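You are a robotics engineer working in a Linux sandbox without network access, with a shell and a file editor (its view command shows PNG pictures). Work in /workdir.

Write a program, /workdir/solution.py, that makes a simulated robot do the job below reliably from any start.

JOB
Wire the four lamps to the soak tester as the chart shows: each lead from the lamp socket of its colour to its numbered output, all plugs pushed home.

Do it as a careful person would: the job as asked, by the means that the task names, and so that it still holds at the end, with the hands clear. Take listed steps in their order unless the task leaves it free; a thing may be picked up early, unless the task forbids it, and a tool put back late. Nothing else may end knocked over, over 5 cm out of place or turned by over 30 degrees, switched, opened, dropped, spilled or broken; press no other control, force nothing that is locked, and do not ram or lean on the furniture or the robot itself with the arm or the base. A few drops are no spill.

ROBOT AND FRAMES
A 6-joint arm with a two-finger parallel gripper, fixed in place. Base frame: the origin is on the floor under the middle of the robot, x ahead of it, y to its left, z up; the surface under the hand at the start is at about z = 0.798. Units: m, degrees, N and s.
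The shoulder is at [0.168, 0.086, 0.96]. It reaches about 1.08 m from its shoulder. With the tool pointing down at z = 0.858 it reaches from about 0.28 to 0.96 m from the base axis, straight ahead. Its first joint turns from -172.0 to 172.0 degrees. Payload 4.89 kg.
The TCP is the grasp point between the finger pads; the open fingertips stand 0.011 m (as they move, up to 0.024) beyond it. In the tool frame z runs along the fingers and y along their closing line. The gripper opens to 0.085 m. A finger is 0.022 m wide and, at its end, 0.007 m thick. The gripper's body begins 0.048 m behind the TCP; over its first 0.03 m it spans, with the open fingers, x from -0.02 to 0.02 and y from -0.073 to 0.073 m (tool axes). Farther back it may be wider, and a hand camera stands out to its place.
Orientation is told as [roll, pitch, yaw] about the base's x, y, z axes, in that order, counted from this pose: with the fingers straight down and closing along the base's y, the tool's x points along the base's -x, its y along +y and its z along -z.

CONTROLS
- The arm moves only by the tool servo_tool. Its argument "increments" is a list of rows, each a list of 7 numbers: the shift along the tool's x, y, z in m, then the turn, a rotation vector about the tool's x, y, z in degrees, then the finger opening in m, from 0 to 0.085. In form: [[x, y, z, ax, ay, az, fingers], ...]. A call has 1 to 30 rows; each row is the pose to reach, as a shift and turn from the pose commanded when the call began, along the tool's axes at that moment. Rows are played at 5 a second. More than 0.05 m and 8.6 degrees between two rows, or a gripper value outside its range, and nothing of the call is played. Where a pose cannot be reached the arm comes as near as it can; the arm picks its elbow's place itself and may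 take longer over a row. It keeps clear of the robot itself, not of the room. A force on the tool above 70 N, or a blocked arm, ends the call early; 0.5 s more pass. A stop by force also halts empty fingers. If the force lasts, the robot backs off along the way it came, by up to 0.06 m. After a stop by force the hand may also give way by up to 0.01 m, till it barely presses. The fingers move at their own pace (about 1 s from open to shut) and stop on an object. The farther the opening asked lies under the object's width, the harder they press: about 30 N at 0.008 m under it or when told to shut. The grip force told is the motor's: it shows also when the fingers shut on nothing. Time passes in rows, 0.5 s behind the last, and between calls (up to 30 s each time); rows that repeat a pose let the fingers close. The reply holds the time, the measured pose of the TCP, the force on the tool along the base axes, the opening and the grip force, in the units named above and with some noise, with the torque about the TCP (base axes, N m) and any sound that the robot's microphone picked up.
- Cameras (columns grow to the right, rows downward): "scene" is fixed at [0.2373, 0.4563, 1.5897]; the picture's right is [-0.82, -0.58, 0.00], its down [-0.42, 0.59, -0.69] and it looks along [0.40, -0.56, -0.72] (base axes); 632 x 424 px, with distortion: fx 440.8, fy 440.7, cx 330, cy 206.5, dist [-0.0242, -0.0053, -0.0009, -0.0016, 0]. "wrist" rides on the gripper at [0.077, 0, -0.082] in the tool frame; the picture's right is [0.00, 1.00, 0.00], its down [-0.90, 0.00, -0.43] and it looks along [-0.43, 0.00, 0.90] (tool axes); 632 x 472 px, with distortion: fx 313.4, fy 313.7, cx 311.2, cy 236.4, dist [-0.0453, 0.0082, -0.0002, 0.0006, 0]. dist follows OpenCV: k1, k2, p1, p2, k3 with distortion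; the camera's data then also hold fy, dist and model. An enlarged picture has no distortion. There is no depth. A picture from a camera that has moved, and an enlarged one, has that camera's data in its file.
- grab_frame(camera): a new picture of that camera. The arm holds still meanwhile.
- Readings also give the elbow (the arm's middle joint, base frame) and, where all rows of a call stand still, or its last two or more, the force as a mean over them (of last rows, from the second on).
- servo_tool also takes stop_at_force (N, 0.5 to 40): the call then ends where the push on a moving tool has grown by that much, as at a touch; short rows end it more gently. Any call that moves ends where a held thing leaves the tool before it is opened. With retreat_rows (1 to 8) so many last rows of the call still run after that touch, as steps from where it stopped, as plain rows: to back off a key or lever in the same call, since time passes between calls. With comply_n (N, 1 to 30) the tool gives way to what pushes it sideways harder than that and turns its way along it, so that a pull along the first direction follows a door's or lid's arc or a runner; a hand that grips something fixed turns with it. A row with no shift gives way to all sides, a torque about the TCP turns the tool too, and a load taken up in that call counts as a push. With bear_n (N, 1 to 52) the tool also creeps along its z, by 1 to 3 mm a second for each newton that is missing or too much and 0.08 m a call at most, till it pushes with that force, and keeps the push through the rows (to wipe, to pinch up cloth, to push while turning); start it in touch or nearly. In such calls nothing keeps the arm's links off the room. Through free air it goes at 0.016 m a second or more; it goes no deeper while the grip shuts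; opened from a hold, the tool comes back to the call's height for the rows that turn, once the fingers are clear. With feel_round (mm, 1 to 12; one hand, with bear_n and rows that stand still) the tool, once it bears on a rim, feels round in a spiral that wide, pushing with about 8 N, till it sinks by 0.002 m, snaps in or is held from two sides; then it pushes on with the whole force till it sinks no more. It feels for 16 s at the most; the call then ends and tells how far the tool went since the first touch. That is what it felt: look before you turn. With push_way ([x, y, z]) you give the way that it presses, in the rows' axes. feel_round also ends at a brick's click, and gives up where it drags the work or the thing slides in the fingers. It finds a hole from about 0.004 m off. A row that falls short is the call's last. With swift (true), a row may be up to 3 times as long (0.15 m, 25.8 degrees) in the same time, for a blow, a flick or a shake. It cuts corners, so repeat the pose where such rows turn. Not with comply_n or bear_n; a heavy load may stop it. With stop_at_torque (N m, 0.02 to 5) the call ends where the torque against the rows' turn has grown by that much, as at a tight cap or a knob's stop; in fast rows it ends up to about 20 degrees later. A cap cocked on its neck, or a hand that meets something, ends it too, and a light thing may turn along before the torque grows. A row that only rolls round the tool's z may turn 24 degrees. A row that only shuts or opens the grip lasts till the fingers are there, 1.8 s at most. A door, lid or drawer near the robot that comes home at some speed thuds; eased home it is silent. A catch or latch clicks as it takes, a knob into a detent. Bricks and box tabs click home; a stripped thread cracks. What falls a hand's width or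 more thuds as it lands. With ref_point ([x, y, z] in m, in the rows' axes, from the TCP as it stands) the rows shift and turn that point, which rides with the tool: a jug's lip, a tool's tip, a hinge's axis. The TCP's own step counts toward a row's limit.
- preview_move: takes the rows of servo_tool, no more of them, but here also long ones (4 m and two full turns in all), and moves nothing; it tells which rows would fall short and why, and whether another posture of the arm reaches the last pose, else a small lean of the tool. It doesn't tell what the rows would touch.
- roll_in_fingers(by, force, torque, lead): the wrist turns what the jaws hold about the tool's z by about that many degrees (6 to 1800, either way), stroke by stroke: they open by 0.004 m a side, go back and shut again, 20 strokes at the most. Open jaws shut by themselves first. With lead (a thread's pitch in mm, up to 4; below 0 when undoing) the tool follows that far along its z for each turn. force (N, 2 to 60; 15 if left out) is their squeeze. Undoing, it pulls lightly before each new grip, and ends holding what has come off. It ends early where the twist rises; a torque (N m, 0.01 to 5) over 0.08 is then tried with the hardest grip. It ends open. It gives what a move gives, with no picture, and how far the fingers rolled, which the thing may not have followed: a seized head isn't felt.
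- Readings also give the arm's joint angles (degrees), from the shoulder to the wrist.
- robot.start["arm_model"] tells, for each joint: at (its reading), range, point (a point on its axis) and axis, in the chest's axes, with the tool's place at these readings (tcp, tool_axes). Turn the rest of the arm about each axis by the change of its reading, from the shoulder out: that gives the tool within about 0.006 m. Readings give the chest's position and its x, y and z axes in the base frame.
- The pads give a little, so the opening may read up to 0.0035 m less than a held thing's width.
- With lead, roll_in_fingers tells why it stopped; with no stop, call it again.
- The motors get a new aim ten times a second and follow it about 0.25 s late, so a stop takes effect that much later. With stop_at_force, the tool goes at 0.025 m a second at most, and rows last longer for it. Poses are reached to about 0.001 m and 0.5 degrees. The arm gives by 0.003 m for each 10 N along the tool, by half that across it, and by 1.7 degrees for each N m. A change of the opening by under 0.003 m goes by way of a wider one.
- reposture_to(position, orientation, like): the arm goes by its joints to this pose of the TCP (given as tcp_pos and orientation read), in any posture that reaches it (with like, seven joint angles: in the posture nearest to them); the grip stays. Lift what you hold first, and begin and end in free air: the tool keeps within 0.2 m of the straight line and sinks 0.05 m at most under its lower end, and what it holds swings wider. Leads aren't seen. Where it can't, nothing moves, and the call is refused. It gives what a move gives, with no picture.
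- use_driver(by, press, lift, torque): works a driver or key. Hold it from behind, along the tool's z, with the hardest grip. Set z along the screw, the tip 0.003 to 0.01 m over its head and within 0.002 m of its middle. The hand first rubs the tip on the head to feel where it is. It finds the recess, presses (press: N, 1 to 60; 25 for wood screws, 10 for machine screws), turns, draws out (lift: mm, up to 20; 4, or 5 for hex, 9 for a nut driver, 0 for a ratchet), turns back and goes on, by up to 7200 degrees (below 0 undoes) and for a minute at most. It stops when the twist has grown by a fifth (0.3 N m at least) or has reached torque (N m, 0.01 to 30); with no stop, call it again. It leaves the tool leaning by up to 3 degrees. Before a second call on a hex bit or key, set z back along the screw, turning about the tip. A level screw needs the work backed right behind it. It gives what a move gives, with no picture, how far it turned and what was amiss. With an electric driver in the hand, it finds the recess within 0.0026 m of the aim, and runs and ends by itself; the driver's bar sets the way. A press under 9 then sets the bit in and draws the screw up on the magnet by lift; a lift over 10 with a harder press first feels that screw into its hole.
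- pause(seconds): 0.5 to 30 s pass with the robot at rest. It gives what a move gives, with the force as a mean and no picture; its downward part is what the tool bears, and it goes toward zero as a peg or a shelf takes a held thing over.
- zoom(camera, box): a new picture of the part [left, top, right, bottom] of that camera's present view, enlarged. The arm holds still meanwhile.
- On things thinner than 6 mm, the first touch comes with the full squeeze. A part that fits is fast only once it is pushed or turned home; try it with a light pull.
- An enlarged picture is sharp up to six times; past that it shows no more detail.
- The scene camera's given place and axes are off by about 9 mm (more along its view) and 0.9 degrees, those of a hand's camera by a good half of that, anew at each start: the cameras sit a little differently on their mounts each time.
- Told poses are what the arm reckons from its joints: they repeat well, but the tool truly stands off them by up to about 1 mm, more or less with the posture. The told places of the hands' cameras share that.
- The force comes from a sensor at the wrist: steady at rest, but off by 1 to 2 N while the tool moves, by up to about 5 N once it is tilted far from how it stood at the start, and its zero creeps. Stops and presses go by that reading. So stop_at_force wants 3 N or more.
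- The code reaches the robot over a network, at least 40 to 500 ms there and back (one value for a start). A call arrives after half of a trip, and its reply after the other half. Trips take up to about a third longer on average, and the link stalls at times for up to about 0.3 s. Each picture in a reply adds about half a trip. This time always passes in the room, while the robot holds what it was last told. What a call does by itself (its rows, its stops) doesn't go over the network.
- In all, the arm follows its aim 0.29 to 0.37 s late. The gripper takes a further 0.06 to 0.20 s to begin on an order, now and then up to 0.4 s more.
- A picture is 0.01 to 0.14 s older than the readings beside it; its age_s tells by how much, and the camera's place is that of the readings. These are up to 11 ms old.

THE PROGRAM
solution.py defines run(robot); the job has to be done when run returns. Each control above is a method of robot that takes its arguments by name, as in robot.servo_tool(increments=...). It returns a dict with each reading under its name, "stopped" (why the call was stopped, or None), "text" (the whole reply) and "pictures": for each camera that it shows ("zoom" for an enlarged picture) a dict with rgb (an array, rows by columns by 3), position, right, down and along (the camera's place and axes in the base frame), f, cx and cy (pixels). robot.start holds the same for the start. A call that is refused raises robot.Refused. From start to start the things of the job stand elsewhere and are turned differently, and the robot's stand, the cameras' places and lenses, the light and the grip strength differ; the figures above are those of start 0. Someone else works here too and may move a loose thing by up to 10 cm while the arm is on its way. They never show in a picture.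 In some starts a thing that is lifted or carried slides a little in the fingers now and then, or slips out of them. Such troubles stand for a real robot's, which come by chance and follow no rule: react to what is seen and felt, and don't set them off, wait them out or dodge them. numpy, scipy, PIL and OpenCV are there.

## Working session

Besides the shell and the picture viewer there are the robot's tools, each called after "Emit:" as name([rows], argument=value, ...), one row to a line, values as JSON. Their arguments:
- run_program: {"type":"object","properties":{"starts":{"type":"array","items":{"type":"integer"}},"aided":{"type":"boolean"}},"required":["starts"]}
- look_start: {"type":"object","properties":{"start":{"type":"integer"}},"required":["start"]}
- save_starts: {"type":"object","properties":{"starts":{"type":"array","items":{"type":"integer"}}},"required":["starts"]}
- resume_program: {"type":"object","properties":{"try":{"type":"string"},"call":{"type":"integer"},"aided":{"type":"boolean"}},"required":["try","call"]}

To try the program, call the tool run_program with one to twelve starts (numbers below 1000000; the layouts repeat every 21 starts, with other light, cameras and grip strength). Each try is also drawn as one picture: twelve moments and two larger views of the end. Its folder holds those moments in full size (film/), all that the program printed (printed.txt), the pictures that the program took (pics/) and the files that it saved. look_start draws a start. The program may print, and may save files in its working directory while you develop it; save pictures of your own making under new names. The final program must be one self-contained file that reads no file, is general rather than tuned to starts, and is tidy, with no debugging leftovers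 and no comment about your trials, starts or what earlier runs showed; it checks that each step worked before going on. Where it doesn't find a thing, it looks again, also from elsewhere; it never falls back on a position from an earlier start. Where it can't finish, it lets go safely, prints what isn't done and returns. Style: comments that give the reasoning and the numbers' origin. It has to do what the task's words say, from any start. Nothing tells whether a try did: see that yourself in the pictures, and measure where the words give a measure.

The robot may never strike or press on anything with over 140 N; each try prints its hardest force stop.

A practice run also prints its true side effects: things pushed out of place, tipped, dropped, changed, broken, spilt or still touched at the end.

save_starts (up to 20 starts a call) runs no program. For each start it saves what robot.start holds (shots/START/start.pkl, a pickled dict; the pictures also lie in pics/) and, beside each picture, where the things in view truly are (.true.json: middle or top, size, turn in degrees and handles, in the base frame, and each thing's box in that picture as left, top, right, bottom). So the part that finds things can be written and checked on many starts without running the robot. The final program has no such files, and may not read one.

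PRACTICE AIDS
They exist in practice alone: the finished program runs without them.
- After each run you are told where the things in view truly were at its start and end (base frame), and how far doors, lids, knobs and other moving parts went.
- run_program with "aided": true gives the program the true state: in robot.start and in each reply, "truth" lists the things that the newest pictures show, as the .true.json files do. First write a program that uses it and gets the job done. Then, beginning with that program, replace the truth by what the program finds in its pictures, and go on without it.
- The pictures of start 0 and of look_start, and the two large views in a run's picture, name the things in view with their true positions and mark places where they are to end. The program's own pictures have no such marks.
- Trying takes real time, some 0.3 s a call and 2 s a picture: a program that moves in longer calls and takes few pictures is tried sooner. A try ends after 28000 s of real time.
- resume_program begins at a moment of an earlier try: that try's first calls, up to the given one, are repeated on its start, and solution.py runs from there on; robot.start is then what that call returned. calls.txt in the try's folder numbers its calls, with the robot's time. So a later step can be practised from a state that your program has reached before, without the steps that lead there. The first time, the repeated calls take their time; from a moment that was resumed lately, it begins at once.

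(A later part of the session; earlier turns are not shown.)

```bash
cd /workdir; cat src/g_job.py
```

```text
# ---------------------------------------------------------------- the job

class Job:
    """Each lead goes into the tester first.  On the way there its other end is laid
    on top of a lamp, where it is then picked up for the lamp's socket."""

    # Height of a carried plug over the sockets: the lead hangs 0.24 m down from it.
    CARRY_Z = 0.30
    # Where the free end is let down, as x and as y from the middle of the lamp before the
    # output: well away from the gaps between the lamps.  Later tries take other places.
    LANDINGS = ((-0.10, 0.005), (-0.10, 0.025), (-0.10, -0.02), (-0.09, 0.02), (-0.12, 0.02), (-0.09, -0.01))

    TIME_LIMIT = 2700  # seconds, three times what the job takes; then no new step is begun

    def __init__(self, robot):
        self.arm = Arm(robot)
        self.camera = Camera(robot, self.arm)
        self.start = robot.start
        self.mishaps = (Trouble, robot.Refused)
        self.bench = self.fixture = None
        self.wiring = {}      # tester socket -> lamp socket
        self.held = None      # the gripped plug, in tool axes
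        self.lanes = []       # y of the strips of table where a lead can be put back, the freest first
        self.strayed = False  # whether a loose lead may have been left on the lamps
        self.misses = []      # places of plugs that could not be picked up
        self.stuck = False    # whether a plugged lead's free end lies where it cannot be had

    def colour(self, socket):
        return COLOURS[self.wiring.get(socket, socket) % 2]

    # ---- getting about

    def go(self, stations, point=np.zeros(3), step=Arm.ROW_M):
        if not self.bench.clear(stations, point):
            raise Trouble("the way is not clear")
        self.arm.move(stations, point, step)

    def travel(self, p, r):
        stations = self.bench.route(p, r)
        if stations is None:
            raise Trouble("no clear way to the next place")
        self.arm.move(stations, rest=1)

    def aim(self, target, heading, slant, distance):
        """Point the camera at a place, from as near the wanted side as the arm allows."""
        self.arm.opening = 0.0  # shut fingers hide least, and hook no cord
        for turned, steeper in ((0, 0), (25, 0), (-25, 0), (0, 12), (0, -12), (50, 0), (-50, 0), (90, 0), (-90, 0)):
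            stations = self.bench.route(*self.camera.pose_for(
                target, self.fixture.heading(heading + turned), slant + steeper, distance))
            if stations is not None:
                return self.arm.move(stations, rest=1)
        raise Trouble("no clear way to a viewpoint")

    def picture(self, target, heading, slant, distance, radius):
        self.aim(target, heading, slant, distance)
        return self.camera.zoom(target, radius)

    def withdraw(self):
        """Open, and draw the fingers back along themselves so that they hook no cord."""
        arm = self.arm
        arm.grip(max(OPEN, arm.opening))
        self.held = None
        back = -arm.aim_r[:, 2]
        for offset in (0.08 * back, 0.05 * back, 0.025 * back + 0.03 * UP, 0.04 * UP):
            stations = [(arm.aim_p + offset, arm.aim_r)]
            if self.bench.clear(stations, margin=-0.001):
                return arm.move(stations, step=0.025)

    # ---- finding the fixture and reading the chart

    def sight_fixture(self):
        """The fixture's rough place, from the first pictures or from a look round."""
        arm, height = self.arm, 0.798  # the height that the task gives
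        scene = self.start["pictures"]["scene"]
        views = [self.camera.look(), View(scene, colour_cast(scene))]
        fixture = max((find_fixture(view, height) for view in views), key=lambda found: found[1])[0]
        shoulder = arm.model.points[0]
        for bearing in (0, -45, -90, 0, 45, 90):
            heading = turn(UP * bearing)[:, 0]
            target = np.r_[(shoulder + 0.55 * heading)[:2], height]
            stations = fixture is None and arm.swing(*self.camera.pose_for(target, heading, 20, 0.5))
            if stations and arm.allows(arm.rows(stations)):
                arm.move(stations, rest=1)
                fixture = find_fixture(self.camera.look(), height)[0]
        if fixture is None:
            raise Trouble("the lamp board is not in sight")
        return fixture

    def place(self, fixture):
        self.bench = self.bench or Bench(self.arm, fixture)
        self.fixture = self.bench.fixture = fixture

    def survey(self, aside):
        """Measure the fixture's place and the camera's mounting error, and read the chart.
        All viewpoints are turned by `aside` degrees."""
        self.place(self.sight_fixture())
        # A part of the row can be mistaken for its neighbour, so all eight rings must show.
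        for slant in (12, 28, 40):
            self.aim(self.fixture.at([0.04, 0, 0]), aside, slant, 0.42)
            views = [self.camera.look()]
            fixture, rings = find_fixture(views[0], self.fixture.pose[2])
            if fixture is not None:
                self.place(fixture)
            if rings == 8:
                break
        else:
            raise Trouble("the row of lamp sockets is not all in sight")
        for heading, slant, distance in ((-90, 12, 0.42), (-75, 45, 0.19), (0, 45, 0.36)):
            self.aim(self.fixture.at([0.06, 0, 0]), heading + aside, slant, distance)
            views.append(self.camera.look())
        fixture, mount_error, misfit = calibrate(views, self.fixture, self.camera.mount_error)
        if misfit > 0.5:
            raise Trouble("the pictures of the sockets disagree")
        self.place(fixture)
        self.camera.mount_error = mount_error
        self.read(views[-1])

    def read(self, plate_view):
        middle = self.fixture.at([0.21, -0.04, 0.03])
        for heading, slant, radius in ((0, 38, 0.21), (0, 28, 0.3), (-20, 35, 0.25), (20, 35, 0.25)):
            chart_view = self.picture(middle, heading, slant, 0.46, radius)
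            for plate in (plate_view, chart_view):
                try:
                    self.bench.chart, outputs = read_chart(chart_view, plate, self.fixture)
                except Trouble as trouble:
                    print(f"Reading the chart: {trouble}.")
                    continue
                self.wiring = {output: lamp for lamp, output in enumerate(outputs)}
                return
        raise Trouble("the chart cannot be read")

    # ---- picking up

    def seated_plugs(self):
        return [self.bench.plug_in(socket) for socket in self.bench.seated]

    def loose_things(self, view, colour):
        """The loose plugs of a colour in a picture, all loose plugs, and the cords."""
        seated = self.seated_plugs()
        found = {c: [settle(plug, view, self.fixture) for plug in find_plugs(view, c, self.fixture, seated)]
                 for c in COLOURS}
        plugs = found["orange"] + found["blue"]
        return found[colour], plugs, cord_points(view, self.fixture, plugs + seated)

    def best_grip(self, plug, socket, plugs=(), cords=np.zeros((0, 3))):
        others = [other for other in plugs if np.linalg.norm(other.centre - plug.centre) > 0.012]
        return next(self.bench.grips(plug, socket, others, cords), None)

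    def missed(self, plug):
        """How often a pick went wrong at this place."""
        return sum(np.linalg.norm(place - plug.centre) < 0.01 for place in self.misses)

    def pick(self, grip, socket, views=()):
        """Look again from just before the grip, in case the plug was moved, and take it.
        On the lamps, the earlier `views` add the plug's height; there its own cord, which rises
        behind it, would seem to lie in the way, so only the table's cords are minded."""
        arm, colour = self.arm, self.colour(socket)
        self.misses.append(grip.seen.centre)
        arm.opening = grip.opening
        self.travel(*grip.backed(BACK_OFF))
        for _ in range(3):
            last, view = grip, self.camera.zoom(grip.seen.centre, 0.04)
            if views:  # of three pictures, two alone give a support under 0.6
                plug, things = fit_plug([view, *views], colour, last.seen, reach=0.004), ()
                found = plug.support > 0.62
            else:
                mine, *things = self.loose_things(view, colour)
                plug = min(mine, key=lambda p: np.linalg.norm(p.centre - last.seen.centre), default=None)
                found = plug is not None
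            log("pick sees", _show(plug), truth_near(last.seen.centre))  # DEV
            if not found:
                raise Trouble(f"the {colour} plug is not where it was")
            grip = self.best_grip(plug, socket, *things)
            if grip is None:
                raise Trouble(f"there is no room for the fingers at the {colour} plug")
            arm.opening = grip.opening
            if np.linalg.norm(turn_of(last.r.T @ grip.r)) > 30 or arm.joints_along([grip.backed(0.0)]) is None:
                self.travel(*grip.backed(BACK_OFF))
            elif np.linalg.norm(grip.plug.centre - last.plug.centre) > 0.012:
                self.go([grip.backed(BACK_OFF)], step=0.02)
            else:
                break
        if not self.take(grip):
            raise Trouble(f"the fingers shut to {arm.width * 1000:.1f} mm, which is no plug")
        self.misses.pop()

    def take(self, grip):
        """Make a grip from just behind it; whether the fingers then hold a plug."""
        arm = self.arm
        arm.move([grip.backed(0.02)], step=0.02, rest=1)
        sag = arm.aim_p - arm.p
        # In the last 3 mm, a touch is only the fingertips on the surface under the plug.
        if arm.feel(grip.p + sag, grip.r, 7) and np.linalg.norm(arm.p - grip.p) > 0.003:
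            raise Trouble("the fingers landed on something")
        held = grip.plug.seen_from(arm.p, arm.r)
        arm.grip(0.0)
        log("closed", arm.width, arm.force)  # DEV
        if self.has_plug():
            # The fingers centre the plug and line it up, so only its place in their plane counts.
            self.held = Plug(held.centre * [1, 0, 1], held.pin * [1, 0, 1])
        return self.has_plug()

    def has_plug(self):
        return abs(self.arm.width - 2 * PLUG_R + 0.0005) < 0.0022  # the pads give a little

    def has_anything(self):
        return self.arm.width > 0.0008

    # ---- finding a loose lead

    def table_places(self, colour):
        """Places beside the fixture to look for loose leads, the colour's usual side first."""
        side = 1 if colour == "orange" else -1
        return [self.fixture.at([0, side * y, TABLE_Z]) for y in (0.36, 0.48, -0.36, -0.48)]

    def fetch_from_table(self, socket):
        """Take a lead that lies beside the fixture by one of its plugs; False if there is none to take."""
        colour, local = self.colour(socket), self.fixture.local
        for place in self.table_places(colour):
            self.aim(place, 90 * np.sign(local(place)[1]), 18, 0.35)
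            mine, plugs, cords = self.loose_things(self.camera.look(), colour)
            grips = [self.best_grip(plug, socket, plugs, cords) for plug in mine
                     if abs(local(plug.centre)[1]) > 0.24 and self.missed(plug) < 2]
            log("table", [(_show(g.plug), round(g.cost, 1)) if g else None for g in grips])  # DEV
            if any(grips):
                # The nearest lead goes first, so that no lead is dragged across another.
                grip = min(filter(None, grips), key=lambda grip: (
                    grip.cost + 15 * abs(local(grip.seen.centre)[1]) + 5 * self.missed(grip.seen)))
                self.note_lanes(grip.seen.centre, cords)
                self.pick(grip, socket)
                return True
        return False

    def note_lanes(self, taken, cords):
        """Rank the table's lanes by how few cords cross them once the lead at `taken` is gone."""
        own, y = self.fixture.local(taken)[1], self.fixture.local(cords)[:, 1]
        y = y[np.abs(y - own) > 0.015]
        # From 7 cm beside the board, which leaves room for the hand, to the table's end.
        self.lanes = sorted(np.sign(own) * np.arange(0.32, 0.55, 0.02), key=lambda lane: np.sum(np.abs(y - lane) < 0.025))

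    def plugs_on_lamps(self, colour, y):
        """The loose plugs that lie on top of the fixture about this y, the nearest first, each
        with its two pictures.  One from above finds a plug; one from the side tells its height."""
        fixture = self.fixture
        place = fixture.at([-0.07, y, STRIP_Z])
        top = self.picture(place, 0, 10, 0.33, 0.15)
        log("top", truth_of(colour))  # DEV
        sockets = [self.bench.plug_in(s) for s in self.bench.seated | set(range(8))]
        lines = []
        for pixel, half_width in thick_spots(top, colour):
            ray = top.rays(pixel)[0]
            line = top.p + ray * (fixture.pose[2] + np.arange(0.0, 0.035, 0.003)[:, None] - top.p[2]) / ray[2]
            x, y, _ = fixture.local(line[5])
            if (half_width > 0.6 * PLUG_R * top.scale(line[5]) and x < 0.11 and abs(y) < 0.245
                    and not in_line(top, ray, sockets, 0.02)):
                lines.append(line)
        for line in sorted(lines, key=lambda line: np.linalg.norm(line[5] - place))[:3]:
            side = self.picture(line[5], -110, 45, 0.21, 0.07)
            plug = plug_at([top, side], colour, line)
            log("side", _show(plug))  # DEV
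            if plug is not None:
                yield plug, (top, side)

    def fetch_from_lamps(self, socket):
        """Take a lead that was left on the lamps by one of its plugs; False if there is none to take."""
        for y in (0.12, -0.12):
            for plug, views in self.plugs_on_lamps(self.colour(socket), y):
                grip = self.missed(plug) < 2 and self.best_grip(plug, socket)
                if grip:
                    self.pick(grip, socket, views)
                    return True
        return False

    def move_by_cord(self, colour, places):
        """Pinch a cord at one of the places and lay its lead out afresh; False if none is to be had."""
        arm, fixture = self.arm, self.fixture
        for place in places:
            views = [self.picture(place, heading, slant, 0.33, 0.16) for heading, slant in ((0, 8), (-90, 30), (0, 38))]
            _, plugs, cords = self.loose_things(views[0], colour)
            # Only a cord that lies flat shows at the same place from all sides.  Those among
            # the sockets belong to leads that are plugged in.
            x, y, _ = fixture.local(cords).T
            flat = np.min([view.sample(colour, cords, 0.0) for view in views], axis=0) > PURE[colour]
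            points = cords[flat & ((x < -0.05) | (np.abs(y) > 0.255))][::5]
            pose = self.bench.pinch(points[np.argsort(np.linalg.norm(points - place, axis=1))], plugs, cords)
            log("cords", len(cords), len(points), pose and fixture.local(pose[0]))  # DEV
            if pose is None:
< truncated lines 290-386 >
... [self.bench.plug_in(socket) for socket in range(16)]
        for pixel, half_width in sorted(thick_spots(view, colour), key=lambda spot: -spot[1]):
            ray = view.rays(pixel)[0]
            guess = view.p + ray * (held[2] + hang[2] - view.p[2]) / ray[2]
            if (0.7 < half_width / (PLUG_R * view.scale(guess)) < 1.3 and not in_line(view, ray, sockets)
                    and np.linalg.norm(guess - held - hang) < 0.05):
                plug = fit_plug([view], colour, Plug(guess, -UP), reach=0.005, slack=(0.004, 5.0))
                return (plug.centre if plug.support > 0.6 else guess) - held
        return hang

    def carry_to(self, socket, anchor):
        """Take the second end to its socket, over the arches of the leads already there."""
        arm, r = self.arm, self.plugging_axes(socket)[0]
        here, mouth = self.held.placed(arm.aim_p, arm.aim_r).centre, self.fixture.sockets[socket]
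        slack = here + 0.03 * UP + 0.015 * level(self.fixture.sockets[anchor] - here)
        top = mouth + 0.11 * UP - 0.03 * level(r[:, 2])
        self.go([(slack, arm.aim_r, 0.015), (top, r), (mouth + 0.07 * UP, r)], self.held.centre, step=0.025)

    # ---- plugging in

    def plugging_axes(self, socket):
        """All tool axes that get the held plug home, or else far enough in to stand for a fresh grip."""
        for depth in (PIN, 0.006):
            options = list(self.bench.plugging_axes(self.held, socket, depth))
            if options:
                return options
        raise Trouble("the plug sits badly in the fingers")

    def line_up(self, socket):
        """Hover over the socket and measure the plug in the fingers.  Gives the socket's
        place, corrected sideways by the same picture, and the tool axes."""
        arm, mouth = self.arm, self.fixture.sockets[socket]
        for _ in range(4):
            r = min(self.plugging_axes(socket), key=lambda r: np.linalg.norm(turn_of(arm.aim_r.T @ r)))
            if np.linalg.norm(turn_of(arm.aim_r.T @ r)) > 45:
                raise Trouble("the plug sits badly in the fingers")
            arm.move([(mouth + 0.015 * UP, r)], self.held.tip, step=0.015, rest=2)
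            view = self.camera.zoom(mouth + 0.022 * UP, 0.04)
            seen = fit_held(view, self.colour(socket), self.held.placed(arm.p, arm.r)) if self.has_plug() else None
            if seen is None:
                raise Trouble("the plug is not seen between the pads")
            seen, across = seen.seen_from(arm.p, arm.r), np.cross([0, 1, 0], self.held.pin)
            depth, tilt = (seen.tip - self.held.tip) @ across, np.degrees(np.arcsin(seen.pin @ across))
            log("held: slide %.1f depth %.1f y %.1f tilt %.1f" % ((seen.tip - self.held.tip) @ self.held.pin * 1e3, depth * 1e3, seen.centre[1] * 1e3, tilt))  # DEV
            if abs(depth) < 0.0015 and abs(tilt) < 4:  # within the picture's doubt
                self.held = Plug(seen.centre - across * ((seen.centre - self.held.centre) @ across), self.held.pin)
                break
            self.held = Plug(seen.centre, seen.pin * [1, 0, 1])
        ring = find_ring(view, socket, mouth, 0.004)
        log("ring", None if ring is None else (ring - mouth) @ np.c_[level(r[:, 2]), r[:, 1]] * 1e3)  # DEV
        if ring is None:  # then the fingers' middle is the better guide
            self.held = Plug(self.held.centre * [1, 0, 1], self.held.pin)
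            return mouth, r
        return mouth + r[:, 1] * ((ring - mouth) @ r[:, 1]), r

    def push(self, mouth, r, depth):
        """Aim the pin this deep into a socket; gives the depth reached.  The arm yields by
        about 0.45 mm for each newton, so the aim sets the force."""
        arm = self.arm
        poses = arm.rows([(mouth - depth * UP, r)], self.held.tip, 0.003)
        if not arm.play(poses + poses[-1:] * 2) and not self.has_plug():
            raise Trouble(f"the plug left the fingers: {arm.stopped}")
        log("push", round(depth * 1e3, 1), (self.held.placed(arm.p, arm.r).tip - mouth) @ np.c_[level(r[:, 2]), r[:, 1], UP] * 1e3, arm.force)  # DEV
        return mouth[2] - self.held.placed(arm.p, arm.r).tip[2]

    def plug_in(self, socket):
        arm = self.arm
        mouth, r = self.line_up(socket)
        snaps = arm.sounds["snap"]
        # The picture tells least along the fingers' heading, so the pin tries that way first.
        for ahead, aside in ((0, 0), (2, 0), (-2, 0), (0, 2), (0, -2), (4, 0), (-4, 0),
                             (2, 2), (-2, -2), (2, -2), (-2, 2), (6, 0), (-6, 0)):
            aim = mouth + (ahead * level(r[:, 2]) + aside * r[:, 1]) * 1e-3
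            lifted = np.r_[(arm.aim_p + arm.aim_r @ self.held.tip)[:2], mouth[2] + 0.003]
            arm.move([(lifted, r), (aim + 0.003 * UP, r)], self.held.tip, step=0.008)
            # The socket's face stops the pin within 1 mm and its rim within 2.  Its mouth lets
            # the pin in under about 6 N, and the plug snaps home under about 12 N.
            if all(self.push(aim, r, depth) > least for depth, least in ((0.0045, 0.001), (0.007, 0.0022), (0.0155, 0.005))):
                break
        else:
            raise Trouble("the pin does not find the socket")
        if arm.sounds["snap"] == snaps:
            self.push(aim, r, 0.02)
        self.bench.seated.add(socket)
        depth = self.let_go(aim, r)
        if depth < PIN - 0.0012 or arm.sounds["snap"] == snaps:  # the fingertips may have been in the way
            self.attempt("Pressing a plug home", self.press_home, socket)
        if arm.sounds["snap"] == snaps:
            self.unplug(socket)
            raise Trouble("the plug does not snap home")

    def let_go(self, mouth, r):
        """Ease off, so that the opening hand does not spring, and leave the plug; gives its depth."""
        depth = self.push(mouth, r, mouth[2] - self.held.placed(self.arm.p, self.arm.r).tip[2] + 0.001)
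        self.withdraw()
        return depth

    def hold(self, socket, higher=0.0):
        """Take hold of the plug that stands in a socket."""
        arm, plug = self.arm, Plug(self.bench.plug_in(socket).along(-higher), -UP)
        for slant in (SLANT, 35, 30):
            r = next(self.bench.plugging_axes(Grip(plug, self.fixture.x, slant).held, socket), None)
            if r is not None:
                break
        else:
            raise Trouble("there is no room to take hold of the plug")
        grip = Grip(plug, -level(r[:, 2]), slant)
        arm.opening = grip.opening
        self.travel(*grip.backed(BACK_OFF))
        if not self.take(grip):
            if arm.width < PLUG_R:
                self.bench.seated.discard(socket)
            raise Trouble("the fingers found no plug in the socket")

    def press_home(self, socket):
        """Push a plug that stands in its socket to the end, with a grip 4 mm higher than usual."""
        self.hold(socket, 0.004)
        mouth, r = self.fixture.sockets[socket], self.arm.aim_r
        self.push(mouth, r, 0.018)  # 26 N if it is home already
        self.let_go(mouth, r)

    def unplug(self, socket):
        """Take hold of a seated plug and pull it out."""
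        arm = self.arm
        self.hold(socket)
        pops = arm.sounds["pop"]
        arm.play(arm.rows([(arm.aim_p + 0.025 * UP, arm.aim_r)], step=0.005))
        popped, arm.sounds["pop"] = arm.sounds["pop"] > pops, pops  # this pop is meant
        if not popped and not self.has_plug():
            self.held = None
            raise Trouble("the fingers slipped off the plug")
        self.bench.seated.discard(socket)

    # ---- mishaps

    def lying(self, place, heading, slant=SLANT):
        """A grip on a plug that lies flat, 1 mm over a place in the fixture's frame."""
        return Grip(Plug(self.fixture.at(place) + (PLUG_R + 0.001) * UP, self.fixture.heading(heading)), UP, slant)

    def lay_out(self):
        """Lift the held lead clear and draw it out along a free lane of the table, to be gripped afresh."""
        arm, fixture, centre = self.arm, self.fixture, self.held.centre
        for lane in self.lanes:
            for heading in np.sign(lane) * np.array([-35, -70, 35, 70]):
                grip = self.lying([0.13, lane, TABLE_Z], heading, 70)  # steep, to keep the wrist off the table
                # The free end touches down at about x = -0.14; from then on it is only ever pulled.
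                down = [(grip.p + grip.r @ centre - back * fixture.x + up * UP, grip.r)
                        for back, up in ((0.2, 0.25), (0.07, 0.17), (0, 0.03))]
                if self.hoist(fixture.at([-0.07, lane, self.CARRY_Z]), down):
                    arm.rest(4.0)
                    arm.move(down, centre, step=0.02)
                    arm.feel(grip.p, grip.r, 4)
                    self.strayed = not self.has_anything()
                    return self.withdraw()
        self.set_down(fixture.local(arm.aim_p)[1])

    def set_down(self, y):
        """Lower the held plug onto the lamp nearest to this y, to be gripped afresh."""
        arm = self.arm
        place = [-0.095, min(STRIP_Y, key=lambda strip: abs(strip - y)), STRIP_Z]
        risen = (arm.aim_p + max(0.03, 0.1 - self.fixture.local(arm.aim_p)[2]) * UP, arm.aim_r)
        grips = [self.lying(place, heading) for heading in range(0, 360, 30)]
        for grip in sorted(grips, key=lambda grip: np.linalg.norm(turn_of(arm.aim_r.T @ grip.r))):
            stations = [risen, (grip.p + 0.07 * UP, grip.r), (grip.p + 0.025 * UP, grip.r)]
            if self.bench.clear(stations):
                arm.move(stations, step=0.025, rest=1)
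                arm.feel(grip.p, grip.r, 4)
                break
        self.withdraw()

    def attempt(self, what, step, *arguments, put_down=None):
        """Run a step.  After a mishap in it, tell so, `put_down` what the fingers still hold,
        and draw back for the next try."""
        try:
            step(*arguments)
            return True
        except self.mishaps as trouble:
            print(f"{what}: {trouble}.")
        self.arm.rest(0.5)
        holding = self.held is not None and self.has_anything()
        for tidy in filter(None, [holding and put_down, self.bench and self.withdraw]):
            try:
                tidy()
                break
            except self.mishaps as trouble:
                print(f"Letting go: {trouble}.")
        return False

    # ---- the order of work

    def first_end(self, output, anchor, tries):
        """Put a lead into the output, with its free end laid ready.  The lead is a loose one,
        or the one in socket `anchor`, whose free end cannot be had as it lies."""
        if anchor is None:
            self.fetch(output)
        else:
            self.unplug(anchor)
        self.strayed = True  # until it is in the socket or back on the table
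        self.lay(output, tries)
        self.plug_in(output)
        self.strayed = output not in self.bench.seated

    def second_end(self, anchor, socket):
        """Put the free end of the lead in socket `anchor` into its own socket."""
        found = (found for found in self.plugs_on_lamps(self.colour(socket), SOCKETS[anchor, 1])
                 if np.linalg.norm(found[0].centre - self.fixture.sockets[anchor]) < CORD_LENGTH)
        plug, views = next(found, (None, None))
        # A plug that lies among the sockets may have its cord round another.
        grip = plug and self.fixture.local(plug.centre)[0] < -0.035 and self.missed(plug) < 2 and self.best_grip(plug, socket)
        if not grip:
            self.stuck = True
            raise Trouble("the free end cannot be gripped where it lies")
        self.pick(grip, socket, views)
        self.carry_to(socket, anchor)
        self.plug_in(socket)

    def wire(self, output):
        """Connect one output to its lamp socket, from whatever state its lead is in."""
        lamp, seated, what = self.wiring[output], self.bench.seated, f"Output {output - 7}"
        layings, fumbles, self.stuck = 0, 0, False
        while self.arm.time < self.TIME_LIMIT:
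            if self.arm.sounds.pop("pop", 0):  # some plug was pulled out by its cord
                self.attempt("Checking the plugs", self.inspect)
            anchor = next((socket for socket in (output, lamp) if socket in seated), None)
            if output in seated and lamp in seated:
                return
            if anchor is not None and not self.stuck and fumbles < 3:
                self.attempt(what, self.second_end, anchor, output + lamp - anchor,
                             put_down=functools.partial(self.set_down, SOCKETS[anchor, 1]))
                fumbles += 1
            elif layings < len(self.LANDINGS):
                self.attempt(what, self.first_end, output, anchor, layings, put_down=self.lay_out)
                layings, fumbles, self.stuck = layings + 1, 0, False
            else:
                return

    def inspect(self):
        """Look whether all plugs are still home.  One that is seen so from no side is pressed again."""
        doubtful = set(self.bench.seated)
        for heading, slant in ((0, 45), (-30, 40), (30, 40), (0, 28), (-60, 45), (60, 45)):
            for y in LAMP_Y:
                near = {socket for socket in doubtful if abs(SOCKETS[socket, 1] - y) < PITCH}
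                if near:
                    view = self.picture(self.fixture.at([0.04, y, 0.025]), heading, slant, 0.27, 0.065)
                    doubtful -= {s for s in near if stands_home(view, self.colour(s), self.fixture.sockets[s])}
                    log("inspect", heading, slant, y, near & doubtful)  # DEV
        for socket in doubtful:
            self.attempt("A plug that is not seen to be home", self.press_home, socket)

    def unwired(self):
        return [output for output, lamp in self.wiring.items() if not {output, lamp} <= self.bench.seated]

    def work(self):
        if not any(self.attempt("Finding the fixture and the chart", self.survey, aside) for aside in (0, 15, -15, 0)):
            return
        for _ in range(3):
            # From the last output to the first, so that the hand has the free ones to lean over.
            for output in sorted(self.unwired(), reverse=True):
                self.wire(output)
            checked = self.attempt("Checking the plugs", self.inspect) and not self.arm.sounds.pop("pop", 0)
            if checked and not self.unwired() or self.arm.time > self.TIME_LIMIT:
                break
        self.attempt("Leaving", self.aim, self.fixture.at([0.04, 0, 0]), 0, 30, 0.42)


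def run(robot):
    job = Job(robot)
    job.work()
    if not job.wiring:
        print("Not done: the lamp board or the chart could not be made out, so nothing was wired.")
    for output in job.unwired():
        lamp = job.wiring[output]
        print(f"Not done: lamp {'ABCD'[lamp // 2]}, {job.colour(lamp)} lead, to output {output - 7}.")
    if job.wiring and not job.unwired():
        print("All eight leads are plugged in as the chart shows.")
```

```bash
cd /workdir; sed -n 286,390p src/g_job.py; cat src/f_plan.py
```

```text
            points = cords[flat & ((x < -0.05) | (np.abs(y) > 0.255))][::5]
            pose = self.bench.pinch(points[np.argsort(np.linalg.norm(points - place, axis=1))], plugs, cords)
            log("cords", len(cords), len(points), pose and fixture.local(pose[0]))  # DEV
            if pose is None:
                continue
            if abs(fixture.local(place)[1]) > 0.255:
                self.note_lanes(pose[0], cords)
            (p, r), arm.opening = pose, PINCH
            self.travel(p + 0.06 * UP, r)
            arm.move([(p + 0.03 * UP, r)], rest=1)
            if arm.feel(p - 0.003 * UP, r, 4) and arm.p[2] > p[2] + 0.003:
                raise Trouble("the fingers landed on something")
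            arm.move([(arm.p + 0.0005 * UP, r)])
            arm.grip(0.0)
            log("pinched", arm.width, arm.p - p, arm.force)  # DEV
            if not self.has_anything():
                raise Trouble("the fingers missed the cord")
            self.held = Plug([0, 0, TIP_Z], [1, 0, 0])
            self.lay_out()
            return True
        return False

    def fetch(self, socket):
        """Take a loose lead of the socket's colour by one of its plugs.  Where no plug has room
        round it, a lead is first moved by its cord."""
        colour = self.colour(socket)
        if self.strayed:  # it must not stay on the lamps, to be taken for another lead's free end
            if self.fetch_from_lamps(socket):
                return
            self.move_by_cord(colour, [self.fixture.at([-0.11, y, STRIP_Z]) for y in (0.12, -0.12)])
        if not (self.fetch_from_table(socket)
                or self.move_by_cord(colour, self.table_places(colour)) and self.fetch_from_table(socket)):
            self.strayed = True  # so the next try searches the lamps too
            raise Trouble(f"no loose {colour} lead can be had")

    # ---- laying the free end

    def landing(self, socket, side, tries):
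        """Where to let the free end down when the cord falls towards +y (side 1) or -y (side -1)."""
        x, aside = self.LANDINGS[tries % len(self.LANDINGS)]
        return self.fixture.at([x, min(LAMP_Y, key=lambda y: abs(y - SOCKETS[socket, 1])) + side * aside, STRIP_Z])

    ARC = ((0.25, 0.197, 30), (0.5, 0.187, 30), (0.75, 0.193, 15))

    def descent(self, target, hang, socket, final):
        """Stations of the held plug.  It stands the free one on the target, then circles down about it,
        and that tips over after it.  A wider circle would drag it along, a tighter one push it away."""
        down, end = target + (PLUG_HALF + PIN - 0.003) * UP - hang, self.fixture.sockets[socket] + 0.06 * UP
        first = unit(down - target)
        sweep = turn_of(turn_onto(first, unit(end - target)))
        circle = [(target + radius * turn(sweep * share) @ first, lean) for share, radius, lean in self.ARC]
        # With the plug's back leaning 30 degrees, the cord falls clear of the hand.
        return [(place, turn(np.cross(UP, level(final[:, 2])) * lean) @ final)
                for place, lean in ((down, 30), *circle, (end, 0))]

    def lay(self, socket, tries):
        """Lift the lead clear, let its free end down on a lamp, and go on to the socket."""
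        arm, fixture, centre = self.arm, self.fixture, self.held.centre
        # A board that stands close leaves the upper arm little room, so the end may have to land further on.
        for final, further in itertools.product(self.plugging_axes(socket), (0.0, 0.012, 0.024)):
            heading = level(final[:, 2])
            target = self.landing(socket, 1 if heading @ fixture.y > 0.1 else -1, tries) + further * fixture.x
            hang = 0.058 * heading - 0.21 * UP  # about this far from the held plug hangs the free one
            stations = self.descent(target, hang, socket, final)
            if self.hoist(np.r_[stations[0][0][:2], fixture.pose[2] + self.CARRY_Z], stations):
                break
        else:
            raise Trouble("no clear way to lift the lead")
        arm.rest(8.0)  # the swing takes this long to die away
        if not self.has_plug():
            raise Trouble("the plug has slipped")
        (down, _), *circle = self.descent(target, self.hanging(self.colour(socket), hang), socket, final)
        arm.glide([down + 0.02 * UP, down], centre, step=0.012)
        if not self.bench.clear(circle, centre, margin=0.001):
            raise Trouble("the way to the socket is not clear")
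        arm.move(circle, centre, step=0.02)

    def hoist(self, above, then):
        """Raise the held lead until it hangs free, and take its plug across to a place from which
        that can follow the stations `then`.  False if there is no such way."""
        arm, fixture, centre, r = self.arm, self.fixture, self.held.centre, then[0][1]
        start, end = (arm.aim_p + 0.03 * UP, arm.aim_r), (above - r @ centre, r)
        q, q_end, onward = arm.joints_along([start]), arm.model.solve(*end), arm.rows(then, centre, start=end)
        if q is None or q_end is None or not self.bench.passable(onward, q_end, 0.002):
            return False
        y, z = fixture.local(arm.aim_p)[1], fixture.local(above)[2]
        for x in (-0.09, -0.04, 0.02, 0.08):
            for inward in (0.0, 0.5, 1.0):  # it must hang before it comes to the board's edge
                top = fixture.at([x, y - inward * (y - np.clip(y, -0.29, 0.29)), z])
                rising = arm.swing(top - r @ centre, r, start, q[0])
                if rising and self.bench.clear([start, *rising, end, *onward], margin=0.002):
                    arm.move([(*start, 0.015), *rising], step=0.03)
                    arm.glide([above], centre)
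                    return True
        return False

    def hanging(self, colour, hang):
        """Where the free plug hangs, from the held one; `hang` if it is not to be seen."""
        held = self.held.placed(self.arm.p, self.arm.r).centre
        view = self.camera.zoom(held + hang, 0.06)
        sockets = [self.bench.plug_in(socket) for socket in range(16)]
        for pixel, half_width in sorted(thick_spots(view, colour), key=lambda spot: -spot[1]):
            ray = view.rays(pixel)[0]
            guess = view.p + ray * (held[2] + hang[2] - view.p[2]) / ray[2]
            if (0.7 < half_width / (PLUG_R * view.scale(guess)) < 1.3 and not in_line(view, ray, sockets)


# ---------------------------------------------------------------- planning

# A plug lies flat and goes in upright, so it is gripped at a slant, from behind.  The
# fingers stay behind its front face, and the camera stays clear of the bench both ways.
SLANT, BITE, OPEN = 40.0, 0.0068, 0.028
PINCH = 0.018  # the opening for taking a cord
BACK_OFF = 0.04  # the last look at a plug is taken this far back along the fingers


class Grip:
    """A way to hold a plug.  `back` points from its axis to the camera's side; `bite` is how
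    far the fingertips reach past the axis.  With `skew` the closing fingers turn the plug."""

    def __init__(self, plug, back, slant=SLANT, bite=BITE, skew=0.0):
        self.seen, self.opening = plug, OPEN + 0.0005 * abs(skew)
        pin = turn(back * skew) @ plug.pin
        self.plug = Plug(plug.along(-0.005) + 0.005 * pin, pin)
        cos, sin = np.cos(np.radians(slant)), np.sin(np.radians(slant))
        x, z = pin * sin + back * cos, pin * cos - back * sin
        self.r = np.c_[x, np.cross(z, x), z]
        corner = self.plug.along(PLUG_HALF - 0.003 - 2 * FINGER_HALF * sin) - back * bite
        self.p = corner - self.r @ [-FINGER_HALF, 0, TIP_Z]
        self.held = self.plug.seen_from(self.p, self.r)
        self.cost = 0.0

    def backed(self, distance):
        return self.p - distance * self.r[:, 2], self.r


# Ways to grip as (cost, roll about the plug, slant, bite, skew), the firmest first.
GRIPS = sorted((abs(roll) / 12 + abs(slant - SLANT) / 6 + (BITE - bite) * 700 + abs(skew) / 9,
                roll, slant, bite, skew)
               for roll in (0, -7, 7, *range(-165, -14, 15), *range(15, 181, 15))
               for slant in (SLANT, 43, 46, 49, 35, 30, 24)
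               for bite in (BITE, 0.0058, 0.0048, 0.0038, 0.0028)
               for skew in ((0, -10, 10, -20, 20, -30, 30) if abs(roll) < 10 else (0,)))


def upright(held, heading):
    """Tool axes that point the held plug down, with the fingers along the heading."""
    across = unit(UP - held.pin[2] * held.pin)
    return np.c_[-UP, heading, np.cross(-UP, heading)] @ np.array([held.pin, across, np.cross(held.pin, across)])


class Bench:
    """What stands on the bench, and the moves that keep clear of it."""

    def __init__(self, arm, fixture, chart=None):
        self.arm, self.fixture, self.chart = arm, fixture, chart
        self.seated = set()  # sockets that hold a plug

    def plug_in(self, socket):
        return Plug(self.fixture.sockets[socket] + PLUG_HALF * UP, -UP)

    def gap(self, p, r, opening, q=None, plugs=(), besides=None):
        """The least distance of the hand, and with q of the wrist too, from the things."""
        balls = hand_balls(round(opening, 3))
        centres, radii = p + balls[:, :3] @ r.T, balls[:, 3]
        if q is not None:
            wrist = self.arm.model.balls(q)
            centres, radii = np.vstack([centres, wrist[:, :3]]), np.r_[radii, wrist[:, 3]]
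        distance = self.fixture.distance(centres)
        if self.chart is not None:  # its place is known to a centimetre
            distance = np.minimum(distance, self.chart.distance(centres) - 0.012)
        for plug in [*plugs, *(self.plug_in(s) for s in self.seated - {besides})]:
            distance = np.minimum(distance, segment_distance(centres, plug.along(0.01), plug.along(-0.018)) - PLUG_R)
        return float((distance - radii).min())

    def among_leads(self, p, r):
        """Whether the hand is down where the arches of plugged leads stand."""
        balls = hand_balls(OPEN)
        x, y, z = self.fixture.local(p + balls[:, :3] @ r.T).T
        return any(np.any((np.hypot(x - SOCKETS[s, 0], y - SOCKETS[s, 1]) < 0.06 + balls[:, 3])
                          & (z < 0.11 + balls[:, 3])) for s in self.seated)

    def passable(self, poses, q, margin):
        """Whether the arm can follow the poses from joint angles q and keep a margin."""
        joints = self.arm.joints_along(poses, q)
        return joints is not None and all(self.gap(p, r, max(OPEN, self.arm.opening), q) >= margin
                                          for (p, r), q in zip(poses, joints))

    def clear(self, stations, point=np.zeros(3), margin=0.003):
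        """Whether a path from here can be taken.  Out of a tight place, it need only not get tighter."""
        arm = self.arm
        here = self.gap(arm.aim_p, arm.aim_r, max(OPEN, arm.opening), arm.q)
        poses = arm.rows(stations, point)
        return self.passable(poses, arm.q, min(margin, here - 0.001)) and arm.allows(poses)

    def route(self, p, r):
        """Stations to a pose with an empty hand: up, across and down."""
        arm = self.arm
        if arm.model.solve(p, r) is None:
            return None
        for mind_leads in (True, False):
            for height in (0.06, 0.11, 0.16, 0.22):
                for inward in (0.0, 0.06):  # far out, the arm cannot rise without drawing in
                    ends = []
                    for place, rot in ((arm.aim_p, arm.aim_r), (p, r)):
                        rise = max(0.0, self.fixture.pose[2] + height - place[2])
                        ends.append((place + rise * UP + min(inward, rise) * level(arm.model.points[0] - place), rot))
                    risen = arm.joints_along(arm.rows(ends[:1]))
                    across = risen and arm.swing(*ends[1], start=ends[0], q=risen[-1])
                    poses = across and arm.rows(across, start=ends[0])
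                    if (poses and self.passable(poses, risen[-1], 0.01)
                            and not (mind_leads and any(self.among_leads(*pose) for pose in poses))
                            and self.clear([ends[0], *across, (p, r)], margin=0.001)):
                        return [ends[0], *across, (p, r)]
        return None

    def plugging_axes(self, held, socket, depth=PIN):
        """Tool axes for pushing the held plug this deep into a socket, the best first.  At a lamp
        socket the hand leans over the lamps.  At the tester it leans along the row, over the outputs
        that are still free, so that the cord can trail off sideways to the lamps.  At the last
        output it rather leans outwards, or the cord would hang over the board's end."""
        along_row = [68, 60, 76, 50] * (socket == 15) + [-68, -60, -76, -50, -84, -40, -25, 0]
        for degrees in (0, -12, 12, -25, 25, -40, 40) if socket < 8 else along_row:
            r = upright(held, self.fixture.heading(degrees))
            p = self.fixture.sockets[socket] - depth * UP - r @ held.tip
            q = self.arm.model.solve(p, r)
            if (q is not None and self.gap(p, r, OPEN, q, besides=socket) > 0.001
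                    and self.arm.joints_along([(p + 0.05 * UP, r), (p - 0.06 * r[:, 2], r)], q) is not None):
                yield r

    def within_reach(self, grip):
        """Whether the arm can come to a grip and lift from it, with a little to spare."""
        model, behind = self.arm.model, grip.backed(BACK_OFF)[0]
        q = model.solve(grip.p, grip.r)
        poses = [(p, grip.r) for p in (grip.p, (grip.p + behind) / 2, behind, behind + 0.05 * UP, grip.p + 0.03 * UP)]
        joints = q is not None and self.arm.joints_along(poses, q)
        return bool(joints) and all(model.margin(q) > 2 and self.gap(*pose, grip.opening, q) > 0.0012
                                    for pose, q in zip(poses, joints))

    def grips(self, plug, socket, plugs=(), cords=np.zeros((0, 3))):
        """The grips on a plug that can be made and suit the socket, the best first.
        `plugs` and the points on `cords` are things that the fingers must not land on."""
        top = UP - plug.pin[2] * plug.pin
        top = unit(top) if np.linalg.norm(top) > 0.2 else unit(np.cross(plug.pin, self.fixture.y))
        cords = cords[np.linalg.norm(cords - plug.centre, axis=1) < 0.04]
        suits, reached = {}, {}
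        for cost, roll, slant, bite, skew in GRIPS:
            if abs(roll) > 50 and abs(plug.pin[2]) < 0.5:
                continue
            grip = Grip(plug, turn(plug.pin * roll) @ top, slant, bite, skew)
            if not (reached.get((roll, slant, skew), True) and suits.get((slant, bite), True)):
                continue
            x, y, z = ((cords - grip.p) @ grip.r).T
            if np.any((np.abs(x) < FINGER_HALF + CORD_R) & (z < TIP_Z + CORD_R)
                      & (np.abs(y) < grip.opening / 2 + 0.0085)):
                continue
            # 1.4 mm at the round model of a fingertip is 0.6 mm at its true corner.
            if any(self.gap(*grip.backed(d), grip.opening, None, plugs) < 0.0014
                   for d in (0.0, 0.012, 0.025, BACK_OFF)):
                continue
            if (roll, slant, skew) not in reached:
                reached[roll, slant, skew] = self.within_reach(grip)
            if (slant, bite) not in suits:
                suits[slant, bite] = next(self.plugging_axes(grip.held, socket), None) is not None
            if reached[roll, slant, skew] and suits[slant, bite]:
                grip.cost = cost
                yield grip

    def pinch(self, points, plugs, cords):
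        """The tool pose that takes a flat-lying cord from above, at the first of the points where
        there is room, or None.  `cords` holds the points of all cords nearby, this one too."""
        for point in points:
            near = cords[np.linalg.norm(cords - point, axis=1) < 0.009]
            middle = np.r_[near.mean(0)[:2], point[2]]
            along = level(np.linalg.svd((near - middle) * [1, 1, 0], full_matrices=False)[2][0] + 1e-9)
            across = np.cross(UP, along)
            x, y = np.abs((cords - middle) @ np.c_[along, across]).T
            if len(near) < 20 or np.any((x < FINGER_HALF + CORD_R) & (y > 0.005) & (y < PINCH / 2 + 0.009)):
                continue
            p = middle + (TIP_Z - CORD_R) * UP  # the fingertips on the surface
            for r in (np.c_[along, -across, -UP], np.c_[-along, across, -UP]):
                q = self.arm.model.solve(p, r) if self.gap(p + 0.002 * UP, r, PINCH, None, plugs) > 0.001 else None
                if q is not None and self.arm.model.follow(q, p + 0.06 * UP, r) is not None:
                    return p, r
        return None
```

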